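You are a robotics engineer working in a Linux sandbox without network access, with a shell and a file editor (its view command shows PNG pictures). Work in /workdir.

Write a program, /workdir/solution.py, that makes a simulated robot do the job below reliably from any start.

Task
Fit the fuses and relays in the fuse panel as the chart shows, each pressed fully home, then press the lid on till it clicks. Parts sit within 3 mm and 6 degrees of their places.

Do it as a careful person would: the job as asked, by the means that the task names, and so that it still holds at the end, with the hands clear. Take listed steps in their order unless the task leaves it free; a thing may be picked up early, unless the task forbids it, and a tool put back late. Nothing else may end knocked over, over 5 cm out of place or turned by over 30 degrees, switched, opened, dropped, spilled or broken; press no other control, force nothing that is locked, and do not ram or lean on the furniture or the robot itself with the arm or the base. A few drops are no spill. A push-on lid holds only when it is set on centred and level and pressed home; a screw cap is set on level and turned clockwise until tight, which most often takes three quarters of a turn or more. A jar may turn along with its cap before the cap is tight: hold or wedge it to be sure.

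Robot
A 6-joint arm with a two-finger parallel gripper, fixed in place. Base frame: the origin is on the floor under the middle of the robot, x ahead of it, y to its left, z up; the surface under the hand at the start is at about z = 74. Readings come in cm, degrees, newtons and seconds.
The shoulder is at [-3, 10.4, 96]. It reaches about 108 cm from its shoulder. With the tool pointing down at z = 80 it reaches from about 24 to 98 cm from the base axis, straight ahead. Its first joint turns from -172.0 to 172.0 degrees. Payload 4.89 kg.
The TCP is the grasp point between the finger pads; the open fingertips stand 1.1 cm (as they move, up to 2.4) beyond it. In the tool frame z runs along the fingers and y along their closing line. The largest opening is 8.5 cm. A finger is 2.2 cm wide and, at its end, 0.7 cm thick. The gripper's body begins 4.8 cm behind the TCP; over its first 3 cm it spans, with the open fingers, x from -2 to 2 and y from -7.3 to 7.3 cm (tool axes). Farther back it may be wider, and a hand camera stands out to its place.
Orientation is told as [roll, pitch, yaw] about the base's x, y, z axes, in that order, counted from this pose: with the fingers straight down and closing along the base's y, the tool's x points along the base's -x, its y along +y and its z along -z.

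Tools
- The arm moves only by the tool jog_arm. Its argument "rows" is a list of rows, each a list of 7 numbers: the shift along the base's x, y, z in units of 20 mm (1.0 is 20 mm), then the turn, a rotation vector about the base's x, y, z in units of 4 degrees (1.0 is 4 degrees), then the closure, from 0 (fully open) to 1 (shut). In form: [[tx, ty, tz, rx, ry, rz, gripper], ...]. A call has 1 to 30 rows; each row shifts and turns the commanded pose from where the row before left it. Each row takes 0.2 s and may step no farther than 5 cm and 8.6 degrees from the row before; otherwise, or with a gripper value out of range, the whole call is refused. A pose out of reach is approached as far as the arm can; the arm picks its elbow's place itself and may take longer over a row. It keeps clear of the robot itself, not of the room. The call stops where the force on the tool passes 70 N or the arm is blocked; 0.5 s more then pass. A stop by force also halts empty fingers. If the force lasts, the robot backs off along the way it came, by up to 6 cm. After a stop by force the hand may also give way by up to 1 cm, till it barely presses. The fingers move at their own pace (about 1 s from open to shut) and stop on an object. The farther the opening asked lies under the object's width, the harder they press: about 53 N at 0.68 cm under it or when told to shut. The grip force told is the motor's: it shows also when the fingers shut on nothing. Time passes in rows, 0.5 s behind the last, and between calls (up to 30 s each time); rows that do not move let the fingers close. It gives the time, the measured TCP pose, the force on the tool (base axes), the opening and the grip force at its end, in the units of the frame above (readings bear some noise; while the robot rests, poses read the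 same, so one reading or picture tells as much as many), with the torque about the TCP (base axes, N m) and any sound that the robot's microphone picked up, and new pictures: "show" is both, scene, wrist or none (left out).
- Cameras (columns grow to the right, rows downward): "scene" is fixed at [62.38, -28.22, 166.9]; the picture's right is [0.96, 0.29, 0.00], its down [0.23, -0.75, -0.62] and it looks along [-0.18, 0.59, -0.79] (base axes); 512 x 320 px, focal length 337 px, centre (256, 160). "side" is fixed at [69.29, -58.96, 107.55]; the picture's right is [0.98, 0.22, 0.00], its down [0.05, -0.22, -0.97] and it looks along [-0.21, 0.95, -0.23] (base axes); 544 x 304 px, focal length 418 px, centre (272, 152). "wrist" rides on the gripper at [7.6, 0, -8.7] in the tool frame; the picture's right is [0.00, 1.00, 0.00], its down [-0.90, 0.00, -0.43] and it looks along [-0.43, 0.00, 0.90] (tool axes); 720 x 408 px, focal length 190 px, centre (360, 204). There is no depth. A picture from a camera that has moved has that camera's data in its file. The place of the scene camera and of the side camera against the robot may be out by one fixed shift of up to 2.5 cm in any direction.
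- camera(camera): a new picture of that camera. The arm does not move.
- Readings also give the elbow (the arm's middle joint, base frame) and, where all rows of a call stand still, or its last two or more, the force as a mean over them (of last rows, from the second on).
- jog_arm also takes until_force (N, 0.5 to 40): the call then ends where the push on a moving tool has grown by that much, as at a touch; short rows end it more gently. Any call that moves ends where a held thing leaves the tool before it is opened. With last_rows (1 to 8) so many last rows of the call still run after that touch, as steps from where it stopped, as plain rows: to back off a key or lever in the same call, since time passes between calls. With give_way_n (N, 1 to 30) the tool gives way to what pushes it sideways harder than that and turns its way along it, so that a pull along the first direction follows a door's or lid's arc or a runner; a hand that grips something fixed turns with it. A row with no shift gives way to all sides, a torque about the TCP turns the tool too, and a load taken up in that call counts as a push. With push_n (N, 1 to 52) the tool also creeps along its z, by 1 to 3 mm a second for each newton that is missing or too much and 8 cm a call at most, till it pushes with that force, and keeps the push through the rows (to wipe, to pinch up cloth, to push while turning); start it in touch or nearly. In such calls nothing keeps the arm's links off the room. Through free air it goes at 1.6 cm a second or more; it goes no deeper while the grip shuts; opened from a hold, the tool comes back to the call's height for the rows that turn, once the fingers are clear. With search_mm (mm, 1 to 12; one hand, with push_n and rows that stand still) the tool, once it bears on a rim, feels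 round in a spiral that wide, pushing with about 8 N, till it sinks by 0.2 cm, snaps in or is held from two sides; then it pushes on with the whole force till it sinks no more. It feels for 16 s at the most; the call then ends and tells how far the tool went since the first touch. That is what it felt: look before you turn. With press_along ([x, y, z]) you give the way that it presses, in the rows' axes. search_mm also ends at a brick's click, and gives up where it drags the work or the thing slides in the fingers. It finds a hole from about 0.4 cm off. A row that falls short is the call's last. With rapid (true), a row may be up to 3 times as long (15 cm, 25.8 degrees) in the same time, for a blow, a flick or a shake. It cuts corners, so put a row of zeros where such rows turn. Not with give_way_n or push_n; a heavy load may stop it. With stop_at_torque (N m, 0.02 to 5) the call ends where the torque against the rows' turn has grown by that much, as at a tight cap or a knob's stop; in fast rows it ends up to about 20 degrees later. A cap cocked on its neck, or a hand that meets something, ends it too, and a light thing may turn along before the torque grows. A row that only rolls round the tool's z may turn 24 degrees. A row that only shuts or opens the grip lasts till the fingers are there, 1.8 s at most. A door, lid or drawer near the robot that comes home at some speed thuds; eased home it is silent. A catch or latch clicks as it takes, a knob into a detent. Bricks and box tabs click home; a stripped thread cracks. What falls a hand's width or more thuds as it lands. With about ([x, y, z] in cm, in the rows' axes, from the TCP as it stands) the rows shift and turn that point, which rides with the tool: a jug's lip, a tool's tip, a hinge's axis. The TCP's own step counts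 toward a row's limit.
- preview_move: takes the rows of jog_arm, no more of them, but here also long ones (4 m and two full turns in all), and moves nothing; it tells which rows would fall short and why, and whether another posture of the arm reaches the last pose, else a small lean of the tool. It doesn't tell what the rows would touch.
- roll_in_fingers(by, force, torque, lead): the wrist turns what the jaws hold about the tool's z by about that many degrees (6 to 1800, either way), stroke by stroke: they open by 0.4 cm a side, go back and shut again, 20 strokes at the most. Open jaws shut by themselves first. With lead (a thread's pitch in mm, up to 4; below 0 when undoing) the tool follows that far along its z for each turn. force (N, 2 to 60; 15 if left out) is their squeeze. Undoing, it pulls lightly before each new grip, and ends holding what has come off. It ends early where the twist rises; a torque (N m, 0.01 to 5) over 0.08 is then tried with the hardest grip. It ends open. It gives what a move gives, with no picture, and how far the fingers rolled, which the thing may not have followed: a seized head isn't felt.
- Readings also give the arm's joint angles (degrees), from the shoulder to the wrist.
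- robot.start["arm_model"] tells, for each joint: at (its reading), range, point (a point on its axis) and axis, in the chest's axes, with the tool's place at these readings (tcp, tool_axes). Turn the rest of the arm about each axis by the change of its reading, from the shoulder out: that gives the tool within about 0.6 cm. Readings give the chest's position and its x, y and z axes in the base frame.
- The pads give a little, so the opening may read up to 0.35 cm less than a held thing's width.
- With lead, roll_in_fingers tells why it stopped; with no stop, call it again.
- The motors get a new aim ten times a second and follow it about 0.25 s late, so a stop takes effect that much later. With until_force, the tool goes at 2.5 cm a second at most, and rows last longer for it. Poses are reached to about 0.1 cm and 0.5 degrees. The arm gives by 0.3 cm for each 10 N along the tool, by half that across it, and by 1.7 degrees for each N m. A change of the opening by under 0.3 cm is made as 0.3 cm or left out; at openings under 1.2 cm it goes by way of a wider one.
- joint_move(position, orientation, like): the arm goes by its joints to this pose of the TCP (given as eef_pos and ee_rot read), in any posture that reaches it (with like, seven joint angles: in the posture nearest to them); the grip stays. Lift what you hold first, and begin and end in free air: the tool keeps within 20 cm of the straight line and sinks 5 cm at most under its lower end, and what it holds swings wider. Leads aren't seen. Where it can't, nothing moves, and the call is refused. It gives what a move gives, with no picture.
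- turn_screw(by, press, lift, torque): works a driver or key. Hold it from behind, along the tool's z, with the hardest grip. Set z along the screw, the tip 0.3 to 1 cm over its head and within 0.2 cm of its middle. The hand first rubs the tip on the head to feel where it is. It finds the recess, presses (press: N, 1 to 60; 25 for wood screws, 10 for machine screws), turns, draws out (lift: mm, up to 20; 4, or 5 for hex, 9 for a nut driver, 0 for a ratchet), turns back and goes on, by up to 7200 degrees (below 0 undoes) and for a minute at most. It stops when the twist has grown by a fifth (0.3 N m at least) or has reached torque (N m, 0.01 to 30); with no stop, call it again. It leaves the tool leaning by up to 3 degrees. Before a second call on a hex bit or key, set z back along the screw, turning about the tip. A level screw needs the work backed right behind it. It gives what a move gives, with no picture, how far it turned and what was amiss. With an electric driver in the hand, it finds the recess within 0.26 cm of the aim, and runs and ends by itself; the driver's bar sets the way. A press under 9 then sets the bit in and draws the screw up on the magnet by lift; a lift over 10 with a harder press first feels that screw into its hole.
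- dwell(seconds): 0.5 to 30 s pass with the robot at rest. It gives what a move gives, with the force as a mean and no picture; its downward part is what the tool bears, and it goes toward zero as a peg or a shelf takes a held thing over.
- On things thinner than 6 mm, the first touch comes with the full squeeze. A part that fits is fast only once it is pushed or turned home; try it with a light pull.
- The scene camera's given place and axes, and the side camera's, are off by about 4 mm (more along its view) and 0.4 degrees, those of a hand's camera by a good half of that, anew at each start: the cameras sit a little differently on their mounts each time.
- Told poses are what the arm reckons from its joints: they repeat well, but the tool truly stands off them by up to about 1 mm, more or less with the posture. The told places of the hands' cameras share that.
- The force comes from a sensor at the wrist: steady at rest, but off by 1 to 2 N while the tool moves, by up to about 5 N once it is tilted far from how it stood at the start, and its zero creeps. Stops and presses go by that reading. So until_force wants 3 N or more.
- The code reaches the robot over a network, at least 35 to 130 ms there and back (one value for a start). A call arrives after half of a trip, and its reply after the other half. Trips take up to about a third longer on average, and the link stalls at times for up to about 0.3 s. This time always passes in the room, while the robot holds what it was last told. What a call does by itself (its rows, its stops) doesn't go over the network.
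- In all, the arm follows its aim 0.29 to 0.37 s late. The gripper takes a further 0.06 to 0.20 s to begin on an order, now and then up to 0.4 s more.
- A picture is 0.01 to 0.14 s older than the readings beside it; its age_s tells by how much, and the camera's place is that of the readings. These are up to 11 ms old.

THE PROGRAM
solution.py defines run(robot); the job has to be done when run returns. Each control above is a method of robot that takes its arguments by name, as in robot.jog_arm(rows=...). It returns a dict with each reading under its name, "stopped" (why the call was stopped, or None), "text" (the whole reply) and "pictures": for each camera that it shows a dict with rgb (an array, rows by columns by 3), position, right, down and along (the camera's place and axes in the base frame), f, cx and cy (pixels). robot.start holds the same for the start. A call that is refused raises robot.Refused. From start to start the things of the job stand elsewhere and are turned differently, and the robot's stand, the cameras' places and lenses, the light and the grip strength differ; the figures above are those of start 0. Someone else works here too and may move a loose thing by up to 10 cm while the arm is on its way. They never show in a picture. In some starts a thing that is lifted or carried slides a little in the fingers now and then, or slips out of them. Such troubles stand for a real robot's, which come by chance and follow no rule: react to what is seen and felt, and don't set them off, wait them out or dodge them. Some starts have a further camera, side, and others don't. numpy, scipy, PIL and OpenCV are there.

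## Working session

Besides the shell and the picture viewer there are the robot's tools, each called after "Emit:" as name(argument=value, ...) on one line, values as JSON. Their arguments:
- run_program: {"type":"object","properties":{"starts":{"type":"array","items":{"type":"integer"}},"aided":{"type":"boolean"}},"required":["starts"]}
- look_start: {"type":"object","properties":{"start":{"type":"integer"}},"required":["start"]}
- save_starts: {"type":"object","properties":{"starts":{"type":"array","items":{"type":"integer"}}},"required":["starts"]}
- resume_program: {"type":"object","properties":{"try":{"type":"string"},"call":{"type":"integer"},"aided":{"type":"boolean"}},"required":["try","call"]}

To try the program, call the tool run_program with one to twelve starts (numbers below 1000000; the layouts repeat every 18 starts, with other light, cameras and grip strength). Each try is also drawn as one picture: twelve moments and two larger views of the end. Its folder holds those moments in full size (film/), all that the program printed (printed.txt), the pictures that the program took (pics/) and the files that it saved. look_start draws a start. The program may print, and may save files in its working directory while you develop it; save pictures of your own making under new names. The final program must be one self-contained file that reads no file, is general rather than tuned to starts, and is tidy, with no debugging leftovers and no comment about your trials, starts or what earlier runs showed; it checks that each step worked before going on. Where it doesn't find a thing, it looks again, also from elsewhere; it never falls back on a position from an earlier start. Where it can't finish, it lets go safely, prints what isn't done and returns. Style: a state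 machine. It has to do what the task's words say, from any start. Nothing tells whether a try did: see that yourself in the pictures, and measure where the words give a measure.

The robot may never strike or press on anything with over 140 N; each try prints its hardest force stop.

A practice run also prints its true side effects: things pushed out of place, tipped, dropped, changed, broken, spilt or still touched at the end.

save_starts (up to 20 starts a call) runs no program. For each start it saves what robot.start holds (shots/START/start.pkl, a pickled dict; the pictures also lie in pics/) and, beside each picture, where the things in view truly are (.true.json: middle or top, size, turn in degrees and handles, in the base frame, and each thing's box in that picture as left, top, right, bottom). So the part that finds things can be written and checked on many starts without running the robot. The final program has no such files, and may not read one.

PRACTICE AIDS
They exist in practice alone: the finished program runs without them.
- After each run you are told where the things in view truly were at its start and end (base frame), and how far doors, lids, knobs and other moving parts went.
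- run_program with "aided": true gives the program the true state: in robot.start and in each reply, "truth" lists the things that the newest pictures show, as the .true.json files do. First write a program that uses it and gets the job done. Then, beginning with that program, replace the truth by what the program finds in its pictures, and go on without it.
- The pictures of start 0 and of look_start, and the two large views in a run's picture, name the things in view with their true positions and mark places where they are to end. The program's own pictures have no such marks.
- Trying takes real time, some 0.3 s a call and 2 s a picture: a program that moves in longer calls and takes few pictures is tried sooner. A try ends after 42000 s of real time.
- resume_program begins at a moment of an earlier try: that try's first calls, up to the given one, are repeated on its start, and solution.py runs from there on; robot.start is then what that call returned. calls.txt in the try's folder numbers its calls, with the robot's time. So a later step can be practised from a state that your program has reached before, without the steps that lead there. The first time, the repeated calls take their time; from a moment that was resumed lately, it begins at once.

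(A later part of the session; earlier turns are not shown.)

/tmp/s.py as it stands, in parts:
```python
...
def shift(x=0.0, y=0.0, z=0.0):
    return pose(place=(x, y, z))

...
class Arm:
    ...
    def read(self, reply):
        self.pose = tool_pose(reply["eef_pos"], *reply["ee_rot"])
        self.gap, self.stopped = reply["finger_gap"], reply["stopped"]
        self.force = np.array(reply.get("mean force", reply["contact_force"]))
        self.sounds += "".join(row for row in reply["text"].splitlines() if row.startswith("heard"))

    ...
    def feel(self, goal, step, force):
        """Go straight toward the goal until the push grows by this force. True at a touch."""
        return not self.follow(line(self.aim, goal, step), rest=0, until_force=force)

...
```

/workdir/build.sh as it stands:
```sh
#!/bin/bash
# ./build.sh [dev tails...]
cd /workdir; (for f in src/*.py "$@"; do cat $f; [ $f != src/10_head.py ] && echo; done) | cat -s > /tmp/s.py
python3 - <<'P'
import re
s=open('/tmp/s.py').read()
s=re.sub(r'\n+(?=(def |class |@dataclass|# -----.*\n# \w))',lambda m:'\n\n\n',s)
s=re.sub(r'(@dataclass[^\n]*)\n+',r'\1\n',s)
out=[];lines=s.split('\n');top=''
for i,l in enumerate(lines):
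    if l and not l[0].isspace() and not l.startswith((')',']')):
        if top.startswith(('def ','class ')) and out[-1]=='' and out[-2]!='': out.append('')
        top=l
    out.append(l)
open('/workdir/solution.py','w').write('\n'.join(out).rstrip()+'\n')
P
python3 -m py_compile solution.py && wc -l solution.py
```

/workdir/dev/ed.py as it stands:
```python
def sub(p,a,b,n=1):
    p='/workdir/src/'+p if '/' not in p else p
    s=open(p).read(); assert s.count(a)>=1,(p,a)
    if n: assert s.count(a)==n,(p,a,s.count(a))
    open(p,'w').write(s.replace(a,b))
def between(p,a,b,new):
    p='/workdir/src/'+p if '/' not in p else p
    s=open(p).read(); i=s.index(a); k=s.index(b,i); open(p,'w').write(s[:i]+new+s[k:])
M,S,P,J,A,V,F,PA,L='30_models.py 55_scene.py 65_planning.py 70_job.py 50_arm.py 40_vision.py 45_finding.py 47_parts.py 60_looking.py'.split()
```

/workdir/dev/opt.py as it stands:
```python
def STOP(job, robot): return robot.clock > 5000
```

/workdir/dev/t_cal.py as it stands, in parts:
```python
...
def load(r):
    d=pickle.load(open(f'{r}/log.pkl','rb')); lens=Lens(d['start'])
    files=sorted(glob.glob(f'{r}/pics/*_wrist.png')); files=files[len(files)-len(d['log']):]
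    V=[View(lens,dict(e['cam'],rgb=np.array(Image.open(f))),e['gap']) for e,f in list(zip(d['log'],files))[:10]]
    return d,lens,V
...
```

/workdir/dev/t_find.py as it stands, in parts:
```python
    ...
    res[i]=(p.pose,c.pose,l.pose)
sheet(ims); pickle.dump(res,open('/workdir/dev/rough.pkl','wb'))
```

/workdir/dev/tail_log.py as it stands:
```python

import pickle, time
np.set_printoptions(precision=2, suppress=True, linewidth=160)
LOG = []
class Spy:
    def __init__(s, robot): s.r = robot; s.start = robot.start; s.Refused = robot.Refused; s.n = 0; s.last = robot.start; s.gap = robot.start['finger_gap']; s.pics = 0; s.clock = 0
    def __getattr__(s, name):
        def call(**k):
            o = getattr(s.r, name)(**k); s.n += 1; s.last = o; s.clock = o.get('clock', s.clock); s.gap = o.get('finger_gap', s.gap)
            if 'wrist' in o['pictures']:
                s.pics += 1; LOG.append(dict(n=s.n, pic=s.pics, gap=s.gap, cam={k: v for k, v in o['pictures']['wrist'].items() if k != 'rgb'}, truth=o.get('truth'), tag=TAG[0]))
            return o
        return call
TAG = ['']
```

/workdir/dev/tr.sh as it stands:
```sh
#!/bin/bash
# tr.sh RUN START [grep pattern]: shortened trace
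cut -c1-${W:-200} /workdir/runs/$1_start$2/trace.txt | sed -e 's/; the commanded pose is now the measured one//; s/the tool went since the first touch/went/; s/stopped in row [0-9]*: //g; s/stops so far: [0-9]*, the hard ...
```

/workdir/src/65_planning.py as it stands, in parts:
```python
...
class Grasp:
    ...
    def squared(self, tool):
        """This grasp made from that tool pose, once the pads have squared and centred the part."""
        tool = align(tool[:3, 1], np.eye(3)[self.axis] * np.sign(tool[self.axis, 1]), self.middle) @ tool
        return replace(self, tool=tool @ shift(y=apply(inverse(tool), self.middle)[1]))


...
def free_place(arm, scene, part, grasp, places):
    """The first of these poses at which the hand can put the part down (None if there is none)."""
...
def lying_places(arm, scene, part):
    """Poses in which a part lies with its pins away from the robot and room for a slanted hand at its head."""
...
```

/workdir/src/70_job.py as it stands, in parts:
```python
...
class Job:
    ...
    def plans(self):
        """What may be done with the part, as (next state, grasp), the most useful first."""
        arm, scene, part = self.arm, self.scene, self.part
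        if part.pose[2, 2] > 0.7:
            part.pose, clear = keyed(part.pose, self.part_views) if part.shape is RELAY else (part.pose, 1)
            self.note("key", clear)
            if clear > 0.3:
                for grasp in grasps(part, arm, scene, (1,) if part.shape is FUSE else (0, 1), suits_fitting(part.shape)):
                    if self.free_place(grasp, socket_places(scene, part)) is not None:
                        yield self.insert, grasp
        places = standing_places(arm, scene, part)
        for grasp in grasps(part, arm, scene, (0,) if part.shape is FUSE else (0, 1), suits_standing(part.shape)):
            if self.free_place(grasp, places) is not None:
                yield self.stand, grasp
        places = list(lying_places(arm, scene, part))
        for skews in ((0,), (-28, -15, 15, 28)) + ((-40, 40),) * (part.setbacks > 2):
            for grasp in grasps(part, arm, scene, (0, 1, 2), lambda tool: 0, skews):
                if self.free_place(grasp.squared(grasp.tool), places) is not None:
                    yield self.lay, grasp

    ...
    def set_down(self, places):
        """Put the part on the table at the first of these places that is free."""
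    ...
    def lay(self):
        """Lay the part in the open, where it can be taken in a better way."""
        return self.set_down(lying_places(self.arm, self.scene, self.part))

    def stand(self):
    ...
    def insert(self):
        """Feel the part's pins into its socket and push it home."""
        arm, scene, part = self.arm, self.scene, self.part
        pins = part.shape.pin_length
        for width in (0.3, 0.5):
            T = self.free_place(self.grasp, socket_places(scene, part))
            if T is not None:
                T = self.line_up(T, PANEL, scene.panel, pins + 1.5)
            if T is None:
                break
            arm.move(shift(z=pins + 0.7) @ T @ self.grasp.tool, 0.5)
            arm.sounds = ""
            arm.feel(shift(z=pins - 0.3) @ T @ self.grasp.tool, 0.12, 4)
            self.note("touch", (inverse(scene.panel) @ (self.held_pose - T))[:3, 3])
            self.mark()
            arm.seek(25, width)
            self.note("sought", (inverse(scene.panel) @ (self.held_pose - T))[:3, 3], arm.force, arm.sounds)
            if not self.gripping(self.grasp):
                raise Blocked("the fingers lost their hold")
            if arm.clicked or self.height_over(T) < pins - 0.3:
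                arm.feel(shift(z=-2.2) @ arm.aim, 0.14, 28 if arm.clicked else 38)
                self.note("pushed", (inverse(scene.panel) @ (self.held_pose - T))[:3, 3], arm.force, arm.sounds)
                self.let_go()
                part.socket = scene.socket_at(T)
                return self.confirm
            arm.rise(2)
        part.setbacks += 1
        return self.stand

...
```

```bash
cd /workdir && python3 - <<'E'
import glob,re,collections
C=collections.Counter()
for r in sorted(glob.glob('runs/01[345]_*')):
    L=[l for l in open(r+'/trace.txt').read().split('\n') if not l.startswith('      call')]
    kind=''
    for i,l in enumerate(L):
        m=re.match(r'\d+ pic \d+ t \S+ (\w+) \w+ (\w+)',l)
        if m: kind=m[2]
        w=l.split()
        if w and w[0]=='grasp':
            nx=next((x for x in L[i+1:] if ' pic ' in x),'').split()[5]
            C[kind,w[1],w[2],'low' if float(w[4])<-0.5 else 'hi',nx]+=1
        if w and w[0]=='drag': C[kind,'drag']+=1; print(r,l)
for k,v in sorted(C.items()): print(k,v)
E
```

```text
runs/014_start11     drag [-9.9 -9.9  0. ] 32.0
runs/014_start11     drag [-5.66 -5.66  0.  ] 0.0
runs/014_start26     drag [-2.   -3.46  0.  ] 48.0
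runs/014_start26     drag [-1.04 -3.86  0.  ] 32.0
runs/014_start26     drag [-9.9 -9.9  0. ] 32.0
runs/015_start21     drag [-12.12  -7.     0.  ] 0.0
runs/015_start26     drag [-2.   -3.46  0.  ] 48.0
runs/015_start26     drag [-1.04 -3.86  0.  ] 32.0
runs/015_start26     drag [-9.9 -9.9  0. ] 32.0
('fuse', 'drag') 9
('fuse', 'insert', '1', 'hi', 'insert') 338
('fuse', 'lay', '0', 'hi', 'choose') 9
('fuse', 'lay', '0', 'hi', 'lay') 183
('fuse', 'lay', '0', 'low', 'choose') 1
('fuse', 'lay', '0', 'low', 'lay') 1
('fuse', 'lay', '2', 'hi', 'choose') 11
('fuse', 'lay', '2', 'hi', 'lay') 37
('fuse', 'lay', '2', 'low', 'choose') 10
('fuse', 'stand', '0', 'hi', 'stand') 317
('fuse', 'stand', '0', 'low', 'stand') 74
('relay', 'insert', '0', 'hi', 'insert') 73
('relay', 'insert', '1', 'hi', 'choose') 1
('relay', 'insert', '1', 'hi', 'insert') 53
('relay', 'lay', '0', 'hi', 'lay') 52
('relay', 'lay', '1', 'hi', 'lay') 1
('relay', 'stand', '0', 'hi', 'choose') 2
('relay', 'stand', '0', 'hi', 'stand') 112
('relay', 'stand', '1', 'hi', 'choose') 1
('relay', 'stand', '1', 'hi', 'stand') 1
```

```bash
cd /workdir && python3 - <<'E'
import glob,re,collections
R=[]
for r in sorted(glob.glob('runs/01[345]_*')):
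    L=[l for l in open(r+'/trace.txt').read().split('\n') if not l.startswith('      call')]
    for i,l in enumerate(L):
        w=l.split()
        if w[:2]==['grasp','lay'] and (w[2]=='2' or float(w[4])<0.2):
            nx=next((x for x in L[i+1:] if ' pic ' in x),'').split()[5]
            R.append((w[2],float(w[4]),w[3],w[5],'OK' if nx=='lay' else 'FAIL',r[5:]))
for x in sorted(R): print(*x,end=' ; ')
E
```

```text
0 -1.11 3.42 9.34 FAIL 014_start13 ; 0 -0.76 3.67 40.0 OK 015_start31 ; 0 -0.37 4.07 0.0 OK 014_start12 ; 0 -0.13 4.77 11.27 FAIL 014_start13 ; 0 -0.06 5.29 15.92 FAIL 014_start11 ; 0 0.07 4.77 11.1 FAIL 014_start13 ; 0 0.08 4.77 10.04 FAIL 014_start13 ; 0 0.08 4.77 10.38 FAIL 014_start13 ; 0 0.08 4.77 10.75 FAIL 014_start13 ; 0 0.1 3.42 20.0 OK 013_start3 ; 0 0.14 4.12 10.09 OK 015_start13 ; 0 0.15 5.29 13.52 FAIL 014_start11 ; 0 0.19 4.12 30.0 OK 014_start10 ; 2 -2.09 5.8 50.0 FAIL 013_start8 ; 2 -2.04 6.24 50.0 FAIL 013_start8 ; 2 -1.06 4.63 20.0 FAIL 015_start21 ; 2 -0.89 4.63 0.0 FAIL 015_start21 ; 2 -0.72 4.63 0.0 FAIL 013_start3 ; 2 -0.72 4.63 0.0 FAIL 015_start21 ; 2 -0.71 4.63 0.0 FAIL 013_start3 ; 2 -0.68 4.63 0.0 FAIL 014_start14 ; 2 -0.58 4.63 0.0 FAIL 013_start3 ; 2 -0.58 4.63 0.0 FAIL 015_start21 ; 2 -0.02 5.8 0.0 FAIL 015_start21 ; 2 0.06 4.63 0.0 OK 014_start14 ; 2 0.1 4.63 20.0 OK 014_start10 ; 2 0.11 4.63 20.0 OK 013_start3 ; 2 0.11 4.63 20.0 OK 015_start21 ; 2 0.13 4.63 20.0 OK 014_start6 ; 2 0.32 4.63 4.3 OK 013_start1 ; 2 0.34 4.63 5.42 OK 015_start19 ; 2 0.39 4.63 20.0 OK 014_start10 ; 2 0.43 4.63 0.0 OK 015_start29 ; 2 0.44 4.63 10.0 OK 014_start12 ; 2 0.47 4.63 0.0 FAIL 014_start11 ; 2 0.55 4.63 0.0 OK 015_start31 ; 2 0.6 4.63 0.0 OK 014_start13 ; 2 0.6 4.63 0.0 OK 015_start13 ; 2 0.6 4.63 0.0 OK 015_start31 ; 2 0.66 4.63 0.0 OK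 015_start29 ; 2 0.67 4.63 0.0 OK 014_start26 ; 2 0.67 4.63 0.0 OK 014_start4 ; 2 0.67 4.63 0.0 OK 014_start7 ; 2 0.67 4.63 0.0 OK 015_start26 ; 2 0.68 4.63 0.0 FAIL 014_start13 ; 2 0.68 4.63 0.0 FAIL 014_start13 ; 2 0.68 4.63 0.0 FAIL 014_start13 ; 2 0.68 4.63 0.0 FAIL 014_start13 ; 2 0.68 4.63 0.0 FAIL 014_start13 ; 2 0.68 4.63 0.0 FAIL 014_start13 ; 2 0.68 4.63 0.0 OK 014_start6 ; 2 0.68 4.63 0.0 OK 014_start9 ; 2 0.69 4.63 0.0 OK 014_start7 ; 2 0.69 4.63 0.0 OK 014_start9 ; 2 0.69 4.63 0.0 OK 015_start17 ; 2 0.7 4.63 0.0 OK 013_start0 ; 2 0.7 4.63 0.0 OK 013_start2 ; 2 0.7 4.63 0.0 OK 014_start15 ; 2 0.7 4.63 0.0 OK 014_start18 ; 2 0.7 4.63 0.0 OK 014_start4 ; 2 0.7 4.63 0.0 OK 015_start20 ; 2 0.7 4.63 0.0 OK 015_start36 ; 2 0.71 4.63 0.0 OK 015_start17 ; 2 0.72 4.63 0.0 OK 014_start12 ; 2 0.72 4.63 7.75 OK 015_start16 ; 2 0.74 4.63 0.0 OK 015_start16 ; 2 0.75 4.63 0.0 OK 014_start14 ; 2 0.75 4.63 2.9 OK 014_start6 ; 2 0.82 4.63 0.0 FAIL 014_start11 ; 2 0.82 4.63 0.0 FAIL 014_start11 ; 2 0.82 4.63 0.0 FAIL 014_start11 ; 
```

```bash
cd /workdir && python3 - <<'E'
import glob,pickle,numpy as np
for r in sorted(glob.glob('runs/01[45]_*')):
    d=pickle.load(open(r+'/log.pkl','rb')); last={}
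    for e in d['log']:
        if e['tag']=='check_panel' or (r.endswith('015_start19') and e['tag']=='confirm'):
            for k,t in enumerate(e['truth'] or []): last[t['name'],round(t['centre'][0]),round(t['centre'][1])]=t
    rel=[(t['name'].split()[0],t['centre'][2]) for t in last.values() if 'relay' in t['name']]
    fus=sorted(t['centre'][2] for t in last.values() if 'fuse' in t['name'] and 'lid' not in t['name'])
    print(r[5:],rel,fus[:1],fus[-3:])
print(t)
E
dev/tr.sh 015 19 | grep -A12 "insert white relay"
```

```text
014_start10 [('black', 79.2), ('brown', 79.1), ('purple', 79.1), ('white', 79.1)] [78.9] [78.9, 78.9, 78.9]
014_start11 [('black', 79.1), ('brown', 79.2), ('purple', 79.1), ('white', 79.2)] [78.9] [78.9, 78.9, 79.0]
014_start12 [('black', 79.2), ('brown', 79.1), ('purple', 79.2), ('white', 79.1)] [78.9] [78.9, 78.9, 78.9]
014_start13 [] [] []
014_start14 [('black', 79.1), ('brown', 79.2), ('purple', 79.1), ('white', 79.1)] [78.9] [78.9, 78.9, 78.9]
014_start15 [('black', 79.1), ('brown', 79.2), ('purple', 79.1), ('white', 79.1)] [78.8] [78.9, 78.9, 78.9]
014_start18 [('black', 79.2), ('brown', 79.1), ('purple', 79.2), ('white', 79.2)] [78.9] [78.9, 78.9, 78.9]
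014_start26 [] [] []
014_start4 [('black', 79.2), ('brown', 79.1), ('purple', 79.2), ('white', 79.1)] [78.9] [78.9, 78.9, 78.9]
014_start6 [('black', 79.1), ('brown', 79.2), ('purple', 79.2), ('white', 79.2)] [78.9] [78.9, 78.9, 78.9]
014_start7 [('black', 79.1), ('brown', 79.1), ('purple', 79.2), ('white', 79.1)] [78.9] [78.9, 78.9, 78.9]
014_start9 [('black', 79.2), ('brown', 79.2), ('purple', 79.1), ('white', 79.2)] [78.9] [78.9, 78.9, 78.9]
015_start13 [('black', 79.1), ('brown', 79.2), ('purple', 79.1), ('white', 79.2)] [78.9] [78.9, 78.9, 78.9]
015_start16 [('black', 79.1), ('brown', 79.2), ('purple', 79.1), ('white', 79.1)] [78.9] [78.9, 78.9, 78.9]
015_start17 [('black', 79.1), ('brown', 79.2), ('purple', 79.1), ('white', 79.1)] [78.9] [78.9, 78.9, 78.9]
015_start19 [('black', 75.4), ('brown', 75.4), ('purple', 75.7), ('white', 75.4), ('black', 75.4), ('white', 79.3), ('brown', 79.1), ('purple', 79.5)] [74.4] [78.9, 78.9, 78.9]
015_start20 [('black', 79.1), ('brown', 79.2), ('purple', 79.2), ('white', 79.2)] [78.9] [78.9, 78.9, 78.9]
015_start21 [('black', 79.1), ('brown', 79.1), ('purple', 79.1), ('white', 79.2)] [78.9] [78.9, 78.9, 78.9]
015_start23 [('black', 79.2), ('brown', 79.2), ('purple', 79.2), ('white', 79.2)] [78.9] [78.9, 78.9, 78.9]
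015_start26 [] [] []
015_start29 [('black', 79.1), ('brown', 79.1), ('purple', 79.1), ('white', 79.2)] [78.9] [78.9, 78.9, 78.9]
015_start31 [('black', 79.1), ('brown', 79.2), ('purple', 79.1), ('white', 79.2)] [78.9] [78.9, 78.9, 78.9]
015_start36 [('black', 79.1), ('brown', 79.1), ('purple', 79.1), ('white', 79.1)] [78.9] [78.9, 78.9, 78.9]
015_start44 [] [] []
{'name': 'blue fuse', 'centre': [51.1, 40.2, 78.9], 'size': [2.9, 0.9, 3.4], 'yaw': 135.0, 'tilt': 0, 'foot_top_z': [77.2, 80.6]}
743 pic 173 t 1681.0 insert white relay set 0 mv 2
 hold [-0.03 0.04 0.02] [0.03 0.05 0.04] 0.79 2.81
 line up [0. -0.1 -0.06] 0.81
 call 748 touch [0.1 0.9 0.6]
 touch [0.1 0.06 1.09]
 mark 748
 call 749 went: [0.03, -0.28, -0.42] | SANK [-0.23 0.91
 sought [0.13 -0. 0.6 ] [-0.23 0.91 8.49] 
 call 750 heard: snap | touch [-4.2 -1.2 4.3]
 pushed [0.15 0.01 0.22] [-4.2 -1.2 4.3] heard: snap
752 pic 174 t 1709.4 confirm white relay set 0 mv 2
 seated white relay 0.95 0.09
755 pic 175 t 1717.9 choose
```

```bash
cd /workdir && cat > /tmp/e.py <<'E'
import sys; sys.path.insert(0,'/workdir/dev')
from ed import *
sub(J,'''                arm.feel(shift(z=-2.2) @ arm.aim, 0.14, 28 if arm.clicked else 38)
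''','''                for force in (28,) if arm.clicked else (38, 32):
                    arm.feel(shift(z=-2.2) @ arm.aim, 0.14, force)
''')
sub(J,'''                if self.free_place(grasp.squared(grasp.tool), places) is not None:
''','''                worth_trying = grasp.merit > 0 or part.setbacks > 4
                if worth_trying and self.free_place(grasp.squared(grasp.tool), places) is not None:
''')
E
python3 /tmp/e.py; ./build.sh dev/tail_log.py dev/tail_run.py dev/opt.py; dev/tr.sh 015 31 | grep -B6 -A8 "put_back" | cut -c1-160 | head -60;  dev/tr.sh 015 17 | grep -B8 -A8 "put_back" | cut -c1-160 | head -60
```

```text
2232 solution.py
 line up [0.02 0.04 0.05] 0.76
 call 750 touch [-0.9 0.8 0.2]
 rack touch [0.06 0.03 1.8 ]
 call 751 went: [0.14, 0.2, -1.09] | SANK [-0.33 0.6 
 rack [-0. 0.23 0.71] [-0.33 0.6 6.38]
752 pic 171 t 1839.0 lay red fuse set 1 mv 1
752 pic 171 t 1839.0 put_back red fuse set 1 mv 1
 call 755 touch [1.4 1. -0.1]
758 pic 171 t 1855.1 choose
758 pic 171 t 1855.1 inspect red fuse set 2 mv 1
 refit 2 0.95 0.99 [30.13 -18.41 0.43] [0.33 -0.94 -0. ]
762 pic 173 t 1862.7 take red fuse set 2 mv 1
 refit 3 0.9 0.81 [30.12 -18.42 0.43] [0.33 -0.94 -0. ]
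 grasp stand 0 4.12 -0.5 40.0
769 pic 174 t 1878.5 stand red fuse set 2 mv 2
 seated blue fuse 0.72 0.02
549 pic 131 t 1323.0 choose
549 pic 131 t 1323.0 inspect yellow fuse set 0 mv 0
 refit 1 0.85 0.93 [31.67 8.18 0.51] [0.98 0.04 -0.22]
551 pic 132 t 1327.2 take yellow fuse set 0 mv 0
 refit 2 0.89 0.83 [31.62 8.1 0.7 ] [0.97 0.04 -0.24]
 grasp lay 0 4.12 0.91 3.71
558 pic 133 t 1342.5 lay yellow fuse set 0 mv 1
558 pic 133 t 1342.5 put_back yellow fuse set 0 mv 1
563 pic 133 t 1353.1 choose
563 pic 133 t 1353.1 inspect yellow fuse set 1 mv 1
 refit 2 0.95 0.99 [31.63 8.13 0.66] [0.96 0.04 -0.27]
567 pic 135 t 1361.9 take yellow fuse set 1 mv 1
 refit 3 0.91 0.82 [31.64 8.12 0.67] [0.97 0.04 -0.25]
 grasp lay 0 4.12 0.86 4.8
574 pic 136 t 1380.8 lay yellow fuse set 1 mv 2
 hold [0.08 0.05 0.17] [0.02 -0.03 0. ] 0.61 2.88
```

```bash
cd /workdir && cat > /tmp/e.py <<'E'
import sys; sys.path.insert(0,'/workdir/dev')
from ed import *
sub(J,'''        return self.set_down(lying_places(self.arm, self.scene, self.part))
''','''        places = list(lying_places(self.arm, self.scene, self.part))
        return self.set_down(places + [shift(z=0.3) @ T for T in places])
''')
E
python3 /tmp/e.py; ./build.sh dev/tail_log.py dev/tail_run.py dev/opt.py
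```

```text
2233 solution.py
```

Emit:
run_program(starts=[44,62,37,19,39,22,24,25,27,28,30,32], aided=true)

```text
start 44: the program ran to its end; ended at 2295 s after 920 calls; force stops 0; side effects: none; picture: runs/016_start44/film.png
truly, at the start (base frame, cm): black relay middle [81.5, 39.5, 75.4], turned -80.0 degrees; brown relay middle [59.9, 26.5, 75.4], turned -35.0 degrees; purple relay middle [54.0, 42.2, 75.4], turned 54.0 degrees; white relay middle [44.1, 39.7, 75.4], turned 51.0 degrees; orange fuse middle [88.7, 5.5, 74.4], turned 17.0 degrees; green fuse middle [108.1, 24.6, 74.4], turned -178.0 degrees; blue fuse middle [80.2, 12.2, 74.5], turned -109.0 degrees; yellow fuse middle [94.1, 29.0, 74.4], turned -80.0 degrees; red fuse middle [89.2, 36.8, 74.4], turned 148.0 degrees; green fuse middle [62.4, 20.7, 74.4], turned 40.0 degrees; yellow fuse middle [97.7, 23.3, 74.5], turned 81.0 degrees; red fuse middle [84.1, 26.1, 74.4], turned 130.0 degrees; yellow fuse middle [97.9, 9.6, 74.4], turned -96.0 degrees; orange fuse middle [75.6, 3.6, 74.4], turned 52.0 degrees; green fuse middle [71.0, 19.6, 74.4], turned 167.0 degrees; blue fuse middle [72.4, 5.3, 74.4], turned 178.0 degrees
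truly, at the end (base frame, cm): black relay middle [67.5, 44.3, 79.2], turned -45.0 degrees; brown relay middle [71.3, 40.5, 79.1], turned -45.0 degrees; purple relay middle [75.2, 36.7, 79.1], turned -45.0 degrees; white relay middle [79.0, 32.9, 79.1], turned -45.0 degrees; orange fuse middle [63.7, 41.7, 78.9], turned -45.0 degrees; green fuse middle [76.4, 29.0, 78.9], turned -45.0 degrees; blue fuse middle [73.8, 26.4, 78.9], turned 135.0 degrees; yellow fuse middle [61.1, 39.2, 78.9], turned -45.0 degrees; red fuse middle [73.8, 31.5, 78.9], turned 135.0 degrees; green fuse middle [66.2, 39.2, 78.9], turned -45.0 degrees; yellow fuse middle [66.2, 34.1, 78.9], turned -45.0 degrees; yellow fuse middle [71.3, 34.1, 78.9], turned -45.0 degrees; orange fuse middle [68.7, 31.5, 78.9], turned -45.0 degrees; green fuse middle [71.3, 29.0, 78.9], turned -45.0 degrees; blue fuse middle [68.7, 36.6, 78.9], turned -45.0 degrees; fuse panel lid middle [70.7, 36.1, 79.9], turned -45.0 degrees
All fuses and relays are in their sockets and the lid is on.
calls 920 pics 207 wall 2014 cpu 210

start 62: the program ran to its end; ended at 2246 s after 871 calls; force stops 1, the hardest at 72 N; side effects: none; picture: runs/016_start62/film.png
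truly, at the start (base frame, cm): black relay middle [81.5, 39.5, 75.4], turned -80.0 degrees; brown relay middle [59.9, 26.5, 75.4], turned -35.0 degrees; purple relay middle [54.0, 42.2, 75.4], turned 54.0 degrees; white relay middle [44.1, 39.7, 75.4], turned 51.0 degrees; orange fuse middle [88.7, 5.5, 74.4], turned 17.0 degrees; green fuse middle [108.1, 24.6, 74.4], turned -178.0 degrees; blue fuse middle [80.2, 12.2, 74.5], turned -109.0 degrees; yellow fuse middle [94.1, 29.0, 74.4], turned -80.0 degrees; red fuse middle [89.2, 36.8, 74.4], turned 148.0 degrees; green fuse middle [62.4, 20.7, 74.4], turned 40.0 degrees; yellow fuse middle [97.7, 23.3, 74.5], turned 81.0 degrees; red fuse middle [84.1, 26.1, 74.4], turned 130.0 degrees; yellow fuse middle [97.9, 9.6, 74.4], turned -96.0 degrees; orange fuse middle [75.6, 3.6, 74.4], turned 52.0 degrees; green fuse middle [71.0, 19.6, 74.4], turned 167.0 degrees; blue fuse middle [72.4, 5.3, 74.4], turned 178.0 degrees
truly, at the end (base frame, cm): black relay middle [67.5, 44.3, 79.1], turned -45.0 degrees; brown relay middle [71.3, 40.5, 79.1], turned -45.0 degrees; purple relay middle [75.2, 36.7, 79.1], turned -45.0 degrees; white relay middle [79.0, 32.9, 79.1], turned -45.0 degrees; orange fuse middle [63.7, 41.7, 78.9], turned -45.0 degrees; green fuse middle [76.4, 29.0, 78.9], turned -45.0 degrees; blue fuse middle [73.8, 26.5, 78.9], turned -45.0 degrees; yellow fuse middle [61.1, 39.2, 78.9], turned -45.0 degrees; red fuse middle [73.8, 31.5, 78.9], turned -45.0 degrees; green fuse middle [66.2, 39.2, 78.9], turned -45.0 degrees; yellow fuse middle [66.2, 34.1, 78.9], turned -45.0 degrees; red fuse middle [63.7, 36.6, 78.9], turned -45.0 degrees; yellow fuse middle [71.3, 34.1, 78.9], turned -45.0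 degrees; orange fuse middle [68.7, 31.6, 78.9], turned -45.0 degrees; green fuse middle [71.3, 29.0, 78.9], turned -45.0 degrees; blue fuse middle [68.7, 36.7, 78.9], turned -45.0 degrees
All fuses and relays are in their sockets and the lid is on.
calls 871 pics 197 wall 1935 cpu 186

start 37: the program ran to its end; ended at 1985 s after 802 calls; force stops 0; side effects: none; picture: runs/016_start37/film.png
truly, at the start (base frame, cm): black relay middle [52.8, 47.2, 75.4], turned -5.0 degrees; brown relay middle [35.4, 21.7, 75.4], turned -78.0 degrees; purple relay middle [25.5, 55.7, 75.7], turned 105.0 degrees; white relay middle [30.5, 29.6, 75.4], turned 134.0 degrees; orange fuse middle [81.0, 22.5, 74.4], turned -148.0 degrees; green fuse middle [60.3, -3.3, 74.4], turned -16.0 degrees; blue fuse middle [78.4, 19.3, 74.8], turned -137.0 degrees; yellow fuse middle [87.8, 18.3, 74.4], turned 125.0 degrees; red fuse middle [67.5, -2.0, 74.4], turned -81.0 degrees; green fuse middle [84.0, 5.2, 74.4], turned -46.0 degrees; yellow fuse middle [66.5, 16.9, 74.7], turned 31.0 degrees; red fuse middle [42.7, 25.8, 74.4], turned 168.0 degrees; yellow fuse middle [74.8, 28.8, 74.4], turned -131.0 degrees; orange fuse middle [51.6, 5.3, 74.4], turned 38.0 degrees; green fuse middle [55.8, 14.0, 74.4], turned -85.0 degrees; blue fuse middle [46.6, 18.2, 74.4], turned 44.0 degrees
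truly, at the end (base frame, cm): black relay middle [53.4, 37.3, 79.2], turned -45.0 degrees; brown relay middle [57.2, 33.4, 79.1], turned -45.0 degrees; purple relay middle [61.0, 29.6, 79.1], turned -45.0 degrees; white relay middle [64.8, 25.8, 79.1], turned -45.0 degrees; orange fuse middle [54.6, 24.5, 78.9], turned -45.0 degrees; green fuse middle [52.1, 32.1, 78.9], turned -45.0 degrees; blue fuse middle [54.6, 29.5, 78.9], turned 135.0 degrees; yellow fuse middle [57.2, 27.0, 78.9], turned -45.0 degrees; red fuse middle [59.7, 24.5, 78.9], turned -45.0 degrees; green fuse middle [62.2, 21.9, 78.9], turned -45.0 degrees; red fuse middle [49.5, 29.5, 78.9], turned 135.0 degrees; yellow fuse middle [52.0, 27.0, 78.9], turned -45.0 degrees; orange fuse middle [49.5, 34.7, 78.9], turned 135.0 degrees; green fuse middle [57.1, 21.9, 78.9], turned -45.0 degrees; blue fuse middle [59.7, 19.4, 78.9], turned 135.0 degrees; fuse panel lid middle [56.6, 29.0, 79.9], turned -45.0 degrees
All fuses and relays are in their sockets and the lid is on.
calls 802 pics 180 wall 1778 cpu 195

start 19: the program ran to its end; ended at 1977 s after 808 calls; force stops 0; side effects: none; picture: runs/016_start19/film.png
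truly, at the start (base frame, cm): black relay middle [52.8, 47.2, 75.4], turned -5.0 degrees; brown relay middle [35.4, 21.7, 75.4], turned -78.0 degrees; purple relay middle [25.5, 55.7, 75.7], turned 105.0 degrees; white relay middle [30.5, 29.6, 75.4], turned 134.0 degrees; orange fuse middle [81.0, 22.5, 74.4], turned -148.0 degrees; green fuse middle [60.3, -3.3, 74.4], turned -16.0 degrees; blue fuse middle [78.4, 19.3, 74.8], turned -137.0 degrees; yellow fuse middle [87.8, 18.4, 74.4], turned 126.0 degrees; red fuse middle [67.5, -2.0, 74.4], turned -81.0 degrees; green fuse middle [84.0, 5.2, 74.4], turned -46.0 degrees; yellow fuse middle [66.5, 16.9, 74.7], turned 31.0 degrees; red fuse middle [42.7, 25.8, 74.4], turned 168.0 degrees; yellow fuse middle [74.8, 28.8, 74.4], turned -131.0 degrees; orange fuse middle [51.6, 5.3, 74.4], turned 38.0 degrees; green fuse middle [55.7, 14.0, 74.4], turned -85.0 degrees; blue fuse middle [46.6, 18.2, 74.4], turned 44.0 degrees
truly, at the end (base frame, cm): black relay middle [53.4, 37.2, 79.2], turned -45.0 degrees; brown relay middle [57.2, 33.5, 79.1], turned -45.0 degrees; purple relay middle [61.0, 29.6, 79.1], turned -45.0 degrees; white relay middle [64.8, 25.8, 79.1], turned -45.0 degrees; orange fuse middle [54.6, 24.5, 78.9], turned 135.0 degrees; green fuse middle [52.1, 32.1, 78.9], turned 135.0 degrees; blue fuse middle [54.6, 29.5, 78.9], turned 135.0 degrees; yellow fuse middle [57.2, 27.0, 78.9], turned -45.0 degrees; red fuse middle [59.7, 24.5, 78.9], turned 135.0 degrees; green fuse middle [62.2, 21.9, 78.9], turned 135.0 degrees; yellow fuse middle [47.0, 32.1, 78.9], turned -45.0 degrees; red fuse middle [49.5, 29.6, 78.9], turned -45.0 degrees; yellow fuse middle [52.0, 27.0, 78.9], turned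 135.0 degrees; orange fuse middle [49.5, 34.6, 78.9], turned 135.0 degrees; green fuse middle [57.1, 21.9, 78.9], turned -45.0 degrees; blue fuse middle [59.7, 19.4, 79.0], turned -45.0 degrees
All fuses and relays are in their sockets and the lid is on.
calls 808 pics 180 wall 1759 cpu 178

start 39: the program ran to its end; ended at 2535 s after 1021 calls; force stops 1, the hardest at 70 N; side effects: none; picture: runs/016_start39/film.png
truly, at the start (base frame, cm): black relay middle [73.3, 45.8, 75.4], turned -53.0 degrees; brown relay middle [40.8, 44.3, 75.4], turned -31.0 degrees; purple relay middle [41.7, 28.1, 75.4], turned 87.0 degrees; white relay middle [47.1, 21.1, 75.4], turned 32.0 degrees; orange fuse middle [91.7, 21.5, 74.8], turned 104.0 degrees; green fuse middle [62.9, 16.2, 74.4], turned 63.0 degrees; blue fuse middle [85.2, -1.8, 74.4], turned 140.0 degrees; yellow fuse middle [76.3, 18.0, 74.4], turned 176.0 degrees; red fuse middle [101.3, 22.2, 74.4], turned -154.0 degrees; green fuse middle [81.1, 39.1, 74.4], turned 15.0 degrees; yellow fuse middle [95.7, 13.4, 74.4], turned 44.0 degrees; red fuse middle [71.8, 8.8, 74.4], turned 177.0 degrees; yellow fuse middle [50.4, 28.0, 74.4], turned -134.0 degrees; orange fuse middle [87.7, 32.5, 74.4], turned -112.0 degrees; green fuse middle [59.4, 20.3, 74.4], turned 50.0 degrees; blue fuse middle [76.1, 11.6, 74.9], turned -48.0 degrees
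truly, at the end (base frame, cm): black relay middle [64.0, 40.9, 79.2], turned -45.0 degrees; brown relay middle [67.8, 37.0, 79.1], turned -45.0 degrees; purple relay middle [71.6, 33.2, 79.1], turned -45.0 degrees; white relay middle [75.4, 29.4, 79.1], turned -45.0 degrees; orange fuse middle [60.1, 38.2, 78.9], turned -45.0 degrees; green fuse middle [72.8, 25.5, 78.9], turned -45.0 degrees; blue fuse middle [65.2, 33.1, 78.9], turned -45.0 degrees; yellow fuse middle [57.5, 35.7, 78.9], turned -45.0 degrees; red fuse middle [70.3, 28.0, 78.9], turned -45.0 degrees; green fuse middle [67.8, 25.5, 78.9], turned -45.0 degrees; yellow fuse middle [67.8, 30.5, 78.9], turned -45.0 degrees; red fuse middle [60.1, 33.1, 78.9], turned -45.0 degrees; yellow fuse middle [62.6, 30.6, 78.9], turned -45.0 degrees; orange fuse middle [65.2, 28.0, 78.9], turned -45.0 degrees; green fuse middle [62.7, 35.6, 78.9], turned -45.0 degrees; blue fuse middle [70.3, 22.9, 78.9], turned -45.0 degrees
All fuses and relays are in their sockets and the lid is on.
calls 1021 pics 238 wall 2157 cpu 228

start 22: the program ran to its end; ended at 2379 s after 906 calls; force stops 0; side effects: none; picture: runs/016_start22/film.png
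truly, at the start (base frame, cm): black relay middle [42.1, 34.1, 75.4], turned -140.0 degrees; brown relay middle [36.3, 30.0, 75.4], turned -53.0 degrees; purple relay middle [26.4, 41.7, 75.4], turned -129.0 degrees; white relay middle [19.8, 57.0, 75.4], turned 41.0 degrees; orange fuse middle [64.1, 15.9, 74.9], turned -87.0 degrees; green fuse middle [44.6, 25.0, 74.4], turned -54.0 degrees; blue fuse middle [60.3, 4.6, 74.4], turned -153.0 degrees; yellow fuse middle [61.4, 47.9, 74.4], turned 50.0 degrees; red fuse middle [52.8, 25.1, 74.4], turned 53.0 degrees; green fuse middle [47.0, 30.8, 74.4], turned -82.0 degrees; yellow fuse middle [80.1, 26.1, 74.7], turned 3.0 degrees; red fuse middle [68.6, 41.5, 74.4], turned -63.0 degrees; yellow fuse middle [91.1, 30.4, 74.4], turned 80.0 degrees; orange fuse middle [49.2, 9.1, 74.4], turned 24.0 degrees; green fuse middle [72.1, 36.0, 74.4], turned -30.0 degrees; blue fuse middle [83.7, 11.3, 74.4], turned 116.0 degrees
truly, at the end (base frame, cm): black relay middle [49.9, 47.9, 79.1], turned -45.0 degrees; brown relay middle [53.7, 44.1, 79.1], turned -45.0 degrees; purple relay middle [57.5, 40.2, 79.2], turned -45.0 degrees; white relay middle [61.3, 36.4, 79.2], turned -45.0 degrees; orange fuse middle [51.1, 35.1, 78.9], turned 135.0 degrees; green fuse middle [58.7, 32.5, 78.9], turned 135.0 degrees; blue fuse middle [56.2, 30.0, 78.9], turned 135.0 degrees; yellow fuse middle [43.4, 42.7, 78.9], turned 135.0 degrees; red fuse middle [46.0, 40.2, 78.9], turned 135.0 degrees; green fuse middle [48.5, 42.7, 78.9], turned 135.0 degrees; yellow fuse middle [48.5, 37.6, 78.9], turned -45.0 degrees; red fuse middle [56.2, 35.1, 78.9], turned 135.0 degrees; yellow fuse middle [53.6, 37.6, 78.9], turned 135.0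 degrees; orange fuse middle [46.0, 45.2, 78.9], turned 135.0 degrees; green fuse middle [53.6, 32.5, 78.9], turned 135.0 degrees; blue fuse middle [51.1, 40.1, 78.9], turned 135.0 degrees
All fuses and relays are in their sockets and the lid is on.
calls 906 pics 195 wall 2042 cpu 179

start 24: the program ran to its end; ended at 2704 s after 1089 calls; force stops 1, the hardest at 74 N; side effects: none; picture: runs/016_start24/film.png
truly, at the start (base frame, cm): black relay middle [46.1, 33.1, 75.4], turned -177.0 degrees; brown relay middle [50.1, 21.2, 75.4], turned 58.0 degrees; purple relay middle [25.5, 41.6, 75.4], turned 138.0 degrees; white relay middle [33.7, 34.1, 75.4], turned 45.0 degrees; orange fuse middle [65.9, 11.9, 74.4], turned -61.0 degrees; green fuse middle [92.6, 12.5, 74.8], turned 137.0 degrees; blue fuse middle [102.2, 6.7, 74.4], turned 164.0 degrees; yellow fuse middle [70.7, 40.4, 74.4], turned -93.0 degrees; red fuse middle [85.3, 24.2, 74.4], turned 158.0 degrees; green fuse middle [93.9, -0.6, 74.4], turned 119.0 degrees; yellow fuse middle [59.6, 16.6, 74.4], turned 38.0 degrees; red fuse middle [75.5, 5.8, 74.8], turned 45.0 degrees; yellow fuse middle [71.2, 0.3, 74.4], turned 85.0 degrees; orange fuse middle [80.9, 28.5, 74.4], turned 57.0 degrees; green fuse middle [85.9, 19.8, 74.4], turned -133.0 degrees; blue fuse middle [89.0, -4.1, 74.4], turned 120.0 degrees
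truly, at the end (base frame, cm): black relay middle [64.0, 33.7, 79.1], turned -44.0 degrees; brown relay middle [67.8, 29.9, 79.2], turned -45.0 degrees; purple relay middle [71.6, 26.1, 79.1], turned -45.0 degrees; white relay middle [75.5, 22.3, 79.1], turned -45.0 degrees; orange fuse middle [65.2, 20.9, 78.9], turned -45.0 degrees; green fuse middle [62.7, 28.6, 78.9], turned -45.0 degrees; blue fuse middle [65.2, 26.0, 78.9], turned 135.0 degrees; yellow fuse middle [62.7, 23.5, 78.9], turned -45.0 degrees; red fuse middle [60.1, 26.0, 78.9], turned -45.0 degrees; green fuse middle [72.9, 18.4, 78.9], turned -45.0 degrees; yellow fuse middle [57.6, 28.5, 78.9], turned -45.0 degrees; red fuse middle [70.3, 20.9, 78.9], turned -45.0 degrees; yellow fuse middle [67.8, 23.5, 78.9], turned -45.0 degrees; orange fuse middle [60.1, 31.1, 78.9], turned -45.0 degrees; green fuse middle [67.8, 18.4, 78.9], turned -45.0 degrees; blue fuse middle [70.3, 15.8, 78.9], turned -45.0 degrees
All fuses and relays are in their sockets and the lid is on.
calls 1089 pics 242 wall 2318 cpu 227

start 25: the program ran to its end; ended at 1982 s after 831 calls; force stops 0; side effects: none; picture: runs/016_start25/film.png
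truly, at the start (base frame, cm): black relay middle [21.8, 36.9, 75.4], turned -86.0 degrees; brown relay middle [48.6, 51.7, 75.4], turned 128.0 degrees; purple relay middle [38.0, 31.7, 75.4], turned 96.0 degrees; white relay middle [57.7, 50.6, 75.4], turned -68.0 degrees; orange fuse middle [51.1, 17.5, 74.4], turned 150.0 degrees; green fuse middle [69.3, 41.0, 74.4], turned -75.0 degrees; blue fuse middle [84.2, 26.1, 74.4], turned -115.0 degrees; yellow fuse middle [48.3, 29.3, 74.4], turned 156.0 degrees; red fuse middle [73.8, 36.6, 74.4], turned 44.0 degrees; green fuse middle [88.7, 21.0, 74.4], turned -118.0 degrees; yellow fuse middle [54.4, 23.0, 74.4], turned -34.0 degrees; red fuse middle [88.9, 9.1, 74.4], turned -56.0 degrees; yellow fuse middle [62.2, 12.1, 74.4], turned -162.0 degrees; orange fuse middle [65.6, 5.6, 74.4], turned 170.0 degrees; green fuse middle [71.2, 34.9, 74.4], turned -56.0 degrees; blue fuse middle [98.4, 15.2, 74.4], turned -90.0 degrees
truly, at the end (base frame, cm): black relay middle [56.9, 40.8, 79.1], turned -45.0 degrees; brown relay middle [60.7, 37.0, 79.1], turned -45.0 degrees; purple relay middle [64.6, 33.2, 79.1], turned -45.0 degrees; white relay middle [68.4, 29.3, 79.2], turned -45.0 degrees; orange fuse middle [58.1, 28.0, 78.9], turned 135.0 degrees; green fuse middle [55.6, 35.6, 78.9], turned -45.0 degrees; blue fuse middle [63.2, 22.9, 78.9], turned -45.0 degrees; yellow fuse middle [50.5, 35.6, 78.9], turned 135.0 degrees; red fuse middle [53.1, 33.1, 78.9], turned -45.0 degrees; green fuse middle [65.8, 25.4, 78.9], turned 135.0 degrees; yellow fuse middle [55.6, 30.5, 78.9], turned -45.0 degrees; red fuse middle [63.2, 28.0, 78.9], turned -45.0 degrees; yellow fuse middle [60.7, 30.6, 78.9], turned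 -45.0 degrees; orange fuse middle [53.1, 38.2, 78.9], turned 135.0 degrees; blue fuse middle [58.1, 33.1, 78.9], turned 135.0 degrees; fuse panel lid middle [60.1, 32.5, 79.9], turned -45.0 degrees
All fuses and relays are in their sockets and the lid is on.
calls 831 pics 187 wall 1769 cpu 181

start 27: the program ran to its end; ended at 2229 s after 888 calls; force stops 0; side effects: none; picture: runs/016_start27/film.png
truly, at the start (base frame, cm): black relay middle [35.4, 20.6, 75.4], turned -156.0 degrees; brown relay middle [24.9, 69.1, 75.4], turned 68.0 degrees; purple relay middle [29.0, 34.6, 75.4], turned -113.0 degrees; white relay middle [23.3, 43.5, 75.4], turned 153.0 degrees; orange fuse middle [48.1, 7.9, 74.4], turned -20.0 degrees; green fuse middle [76.1, -1.8, 74.4], turned -70.0 degrees; blue fuse middle [67.7, 34.7, 74.4], turned 0.0 degrees; yellow fuse middle [55.6, 3.4, 74.4], turned -33.0 degrees; red fuse middle [42.0, 23.4, 74.4], turned 106.0 degrees; green fuse middle [75.7, 27.1, 74.4], turned -122.0 degrees; yellow fuse middle [45.6, 14.2, 74.4], turned -177.0 degrees; red fuse middle [66.1, 21.5, 74.4], turned -147.0 degrees; yellow fuse middle [80.3, 12.1, 74.4], turned 130.0 degrees; orange fuse middle [58.6, 45.2, 74.4], turned 56.0 degrees; green fuse middle [37.9, 29.9, 74.4], turned 103.0 degrees; blue fuse middle [82.7, 22.9, 74.4], turned -53.0 degrees
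truly, at the end (base frame, cm): black relay middle [49.8, 40.8, 79.1], turned -45.0 degrees; brown relay middle [53.7, 37.0, 79.1], turned -45.0 degrees; purple relay middle [57.5, 33.2, 79.2], turned -45.0 degrees; white relay middle [61.3, 29.4, 79.2], turned -45.0 degrees; orange fuse middle [46.0, 38.2, 78.9], turned 135.0 degrees; green fuse middle [58.7, 25.4, 78.9], turned -45.0 degrees; blue fuse middle [56.2, 22.9, 78.9], turned 135.0 degrees; yellow fuse middle [48.5, 30.5, 78.9], turned 135.0 degrees; red fuse middle [56.2, 28.0, 78.9], turned 135.0 degrees; green fuse middle [48.5, 35.6, 78.9], turned -45.0 degrees; yellow fuse middle [43.4, 35.6, 78.9], turned 135.0 degrees; orange fuse middle [51.1, 28.0, 78.9], turned 135.0 degrees; green fuse middle [53.6, 25.4, 78.9], turned -45.0 degrees; blue fuse middle [51.1, 33.1, 78.9], turned 135.0 degrees; fuse panel lid middle [53.0, 32.5, 79.9], turned -45.0 degrees; chart middle [77.4, 50.2, 87.3], turned -41.0 degrees
All fuses and relays are in their sockets and the lid is on.
calls 888 pics 201 wall 1959 cpu 206

start 28: the program ran to its end; ended at 2530 s after 1027 calls; force stops 0; side effects: none; picture: runs/016_start28/film.png
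truly, at the start (base frame, cm): black relay middle [45.4, 28.1, 75.4], turned -44.0 degrees; brown relay middle [39.9, 39.6, 75.4], turned 136.0 degrees; purple relay middle [57.9, 48.2, 75.4], turned 175.0 degrees; white relay middle [32.7, 45.3, 75.4], turned -153.0 degrees; orange fuse middle [61.5, 2.7, 74.4], turned -169.0 degrees; green fuse middle [97.2, 4.4, 74.4], turned 133.0 degrees; blue fuse middle [61.9, 15.2, 74.4], turned 168.0 degrees; yellow fuse middle [104.3, 11.4, 74.4], turned -122.0 degrees; red fuse middle [69.9, -1.4, 74.4], turned -105.0 degrees; green fuse middle [78.5, 24.4, 75.2], turned 123.0 degrees; yellow fuse middle [75.1, 19.0, 74.8], turned -132.0 degrees; red fuse middle [55.1, 25.1, 74.4], turned 173.0 degrees; yellow fuse middle [102.9, 23.1, 74.4], turned 139.0 degrees; orange fuse middle [90.4, 2.6, 74.4], turned -157.0 degrees; green fuse middle [79.8, -1.0, 74.4], turned 110.0 degrees; blue fuse middle [88.2, 25.5, 74.6], turned -69.0 degrees
truly, at the end (base frame, cm): black relay middle [63.9, 40.8, 79.2], turned -45.0 degrees; brown relay middle [67.8, 37.0, 79.1], turned -45.0 degrees; purple relay middle [57.9, 48.2, 75.4], turned 175.0 degrees; white relay middle [75.5, 29.3, 79.2], turned -45.0 degrees; orange fuse middle [65.2, 28.0, 78.9], turned -45.0 degrees; green fuse middle [72.9, 25.4, 78.9], turned -45.0 degrees; blue fuse middle [65.2, 33.1, 78.9], turned -45.0 degrees; yellow fuse middle [67.8, 30.5, 78.9], turned -45.0 degrees; red fuse middle [70.3, 28.0, 78.9], turned -45.0 degrees; green fuse middle [67.8, 25.4, 78.9], turned -45.0 degrees; yellow fuse middle [57.6, 35.6, 78.9], turned 135.0 degrees; red fuse middle [60.1, 33.1, 78.9], turned -45.0 degrees; yellow fuse middle [62.6, 30.6, 78.9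], turned -45.0 degrees; orange fuse middle [60.1, 38.2, 78.9], turned -45.0 degrees; green fuse middle [62.7, 35.6, 78.9], turned -45.0 degrees; blue fuse middle [70.3, 22.9, 78.9], turned -45.0 degrees
Not finished: not all parts were found. The lid is not on. Not fitted: purple relay.
calls 1027 pics 273 wall 2190 cpu 244

start 30: the program ran to its end; ended at 2385 s after 945 calls; force stops 0; side effects: none; picture: runs/016_start30/film.png
truly, at the start (base frame, cm): black relay middle [42.5, 28.5, 75.4], turned 129.0 degrees; brown relay middle [38.1, 14.9, 75.4], turned 37.0 degrees; purple relay middle [26.6, 57.6, 75.4], turned 110.0 degrees; white relay middle [29.6, 32.0, 75.4], turned 154.0 degrees; orange fuse middle [85.5, -4.8, 74.4], turned 1.0 degrees; green fuse middle [63.9, 1.4, 74.4], turned -27.0 degrees; blue fuse middle [72.2, 15.8, 75.0], turned 102.0 degrees; yellow fuse middle [48.8, 17.7, 74.4], turned 133.0 degrees; red fuse middle [87.7, 2.8, 74.4], turned -40.0 degrees; green fuse middle [80.4, 17.5, 74.8], turned -98.0 degrees; yellow fuse middle [73.0, -0.1, 74.8], turned -2.0 degrees; red fuse middle [53.2, 14.8, 74.4], turned -142.0 degrees; yellow fuse middle [67.9, 12.1, 75.1], turned 36.0 degrees; orange fuse middle [71.9, 28.0, 74.4], turned 21.0 degrees; green fuse middle [77.5, 23.5, 74.4], turned 119.0 degrees; blue fuse middle [55.7, 7.2, 74.4], turned -94.0 degrees
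truly, at the end (base frame, cm): black relay middle [56.9, 33.8, 79.1], turned -45.0 degrees; brown relay middle [60.7, 29.9, 79.2], turned -45.0 degrees; purple relay middle [64.6, 26.1, 79.1], turned -45.0 degrees; white relay middle [68.4, 22.3, 79.1], turned -45.0 degrees; orange fuse middle [53.0, 31.1, 78.9], turned 135.0 degrees; green fuse middle [65.8, 18.4, 78.9], turned -45.0 degrees; blue fuse middle [63.2, 15.8, 78.9], turned 135.0 degrees; yellow fuse middle [55.6, 23.5, 78.9], turned -45.0 degrees; red fuse middle [63.2, 20.9, 78.9], turned -45.0 degrees; green fuse middle [55.6, 28.6, 78.9], turned 135.0 degrees; yellow fuse middle [60.7, 23.5, 78.9], turned -45.0 degrees; red fuse middle [53.0, 26.0, 78.9], turned 135.0 degrees; yellow fuse middle [50.5, 28.6, 78.9], turned 135.0 degrees; orange fuse middle [58.1, 20.9, 78.9], turned -45.0 degrees; green fuse middle [60.7, 18.4, 78.9], turned -45.0 degrees; blue fuse middle [58.1, 26.0, 78.9], turned -45.0 degrees
All fuses and relays are in their sockets and the lid is on.
calls 945 pics 236 wall 2133 cpu 298

start 32: the program ran to its end; ended at 3227 s after 1261 calls; force stops 0; side effects: none; picture: runs/016_start32/film.png
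truly, at the start (base frame, cm): black relay middle [39.6, 15.2, 75.4], turned -84.0 degrees; brown relay middle [24.7, 47.9, 75.4], turned -119.0 degrees; purple relay middle [50.5, 34.1, 75.6], turned 45.0 degrees; white relay middle [45.4, 20.4, 75.4], turned 161.0 degrees; orange fuse middle [91.5, -1.5, 74.4], turned -175.0 degrees; green fuse middle [67.6, 34.7, 74.4], turned 38.0 degrees; blue fuse middle [76.9, 14.4, 75.2], turned 165.0 degrees; yellow fuse middle [89.0, 15.7, 74.4], turned 176.0 degrees; red fuse middle [92.2, 10.6, 74.4], turned 146.0 degrees; green fuse middle [69.7, -10.3, 74.4], turned -165.0 degrees; yellow fuse middle [72.7, 30.3, 74.4], turned -32.0 degrees; red fuse middle [86.1, 11.6, 74.9], turned -133.0 degrees; yellow fuse middle [80.6, 21.2, 74.4], turned 50.0 degrees; orange fuse middle [64.8, -4.7, 74.4], turned 149.0 degrees; green fuse middle [80.9, -10.0, 74.4], turned -115.0 degrees; blue fuse middle [57.4, 13.9, 74.4], turned -174.0 degrees
truly, at the end (base frame, cm): black relay middle [39.6, 15.2, 75.4], turned -84.0 degrees; brown relay middle [64.3, 26.4, 79.1], turned -45.0 degrees; purple relay middle [50.5, 34.1, 75.6], turned 45.0 degrees; white relay middle [71.9, 18.8, 79.2], turned -45.0 degrees; orange fuse middle [56.6, 27.6, 78.9], turned -45.0 degrees; green fuse middle [68.6, 18.5, 78.4], turned 135.0 degrees; blue fuse middle [66.8, 12.3, 78.9], turned -45.0 degrees; yellow fuse middle [64.2, 19.9, 78.9], turned 135.0 degrees; red fuse middle [56.6, 22.5, 78.9], turned 135.0 degrees; green fuse middle [59.1, 25.0, 78.9], turned -45.0 degrees; yellow fuse middle [54.0, 25.0, 78.9], turned 135.0 degrees; red fuse middle [66.8, 17.4, 78.9], turned -45.0 degrees; yellow fuse middle [59.1, 19.9, 78.9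], turned -45.0 degrees; orange fuse middle [61.7, 17.4, 78.9], turned -45.0 degrees; green fuse middle [64.2, 14.8, 78.9], turned 135.0 degrees; blue fuse middle [61.7, 22.5, 78.9], turned -45.0 degrees
Not finished: not all parts were found. The lid is not on. Not fitted: green fuse, black relay, purple relay.
calls 1261 pics 366 wall 2831 cpu 459
```

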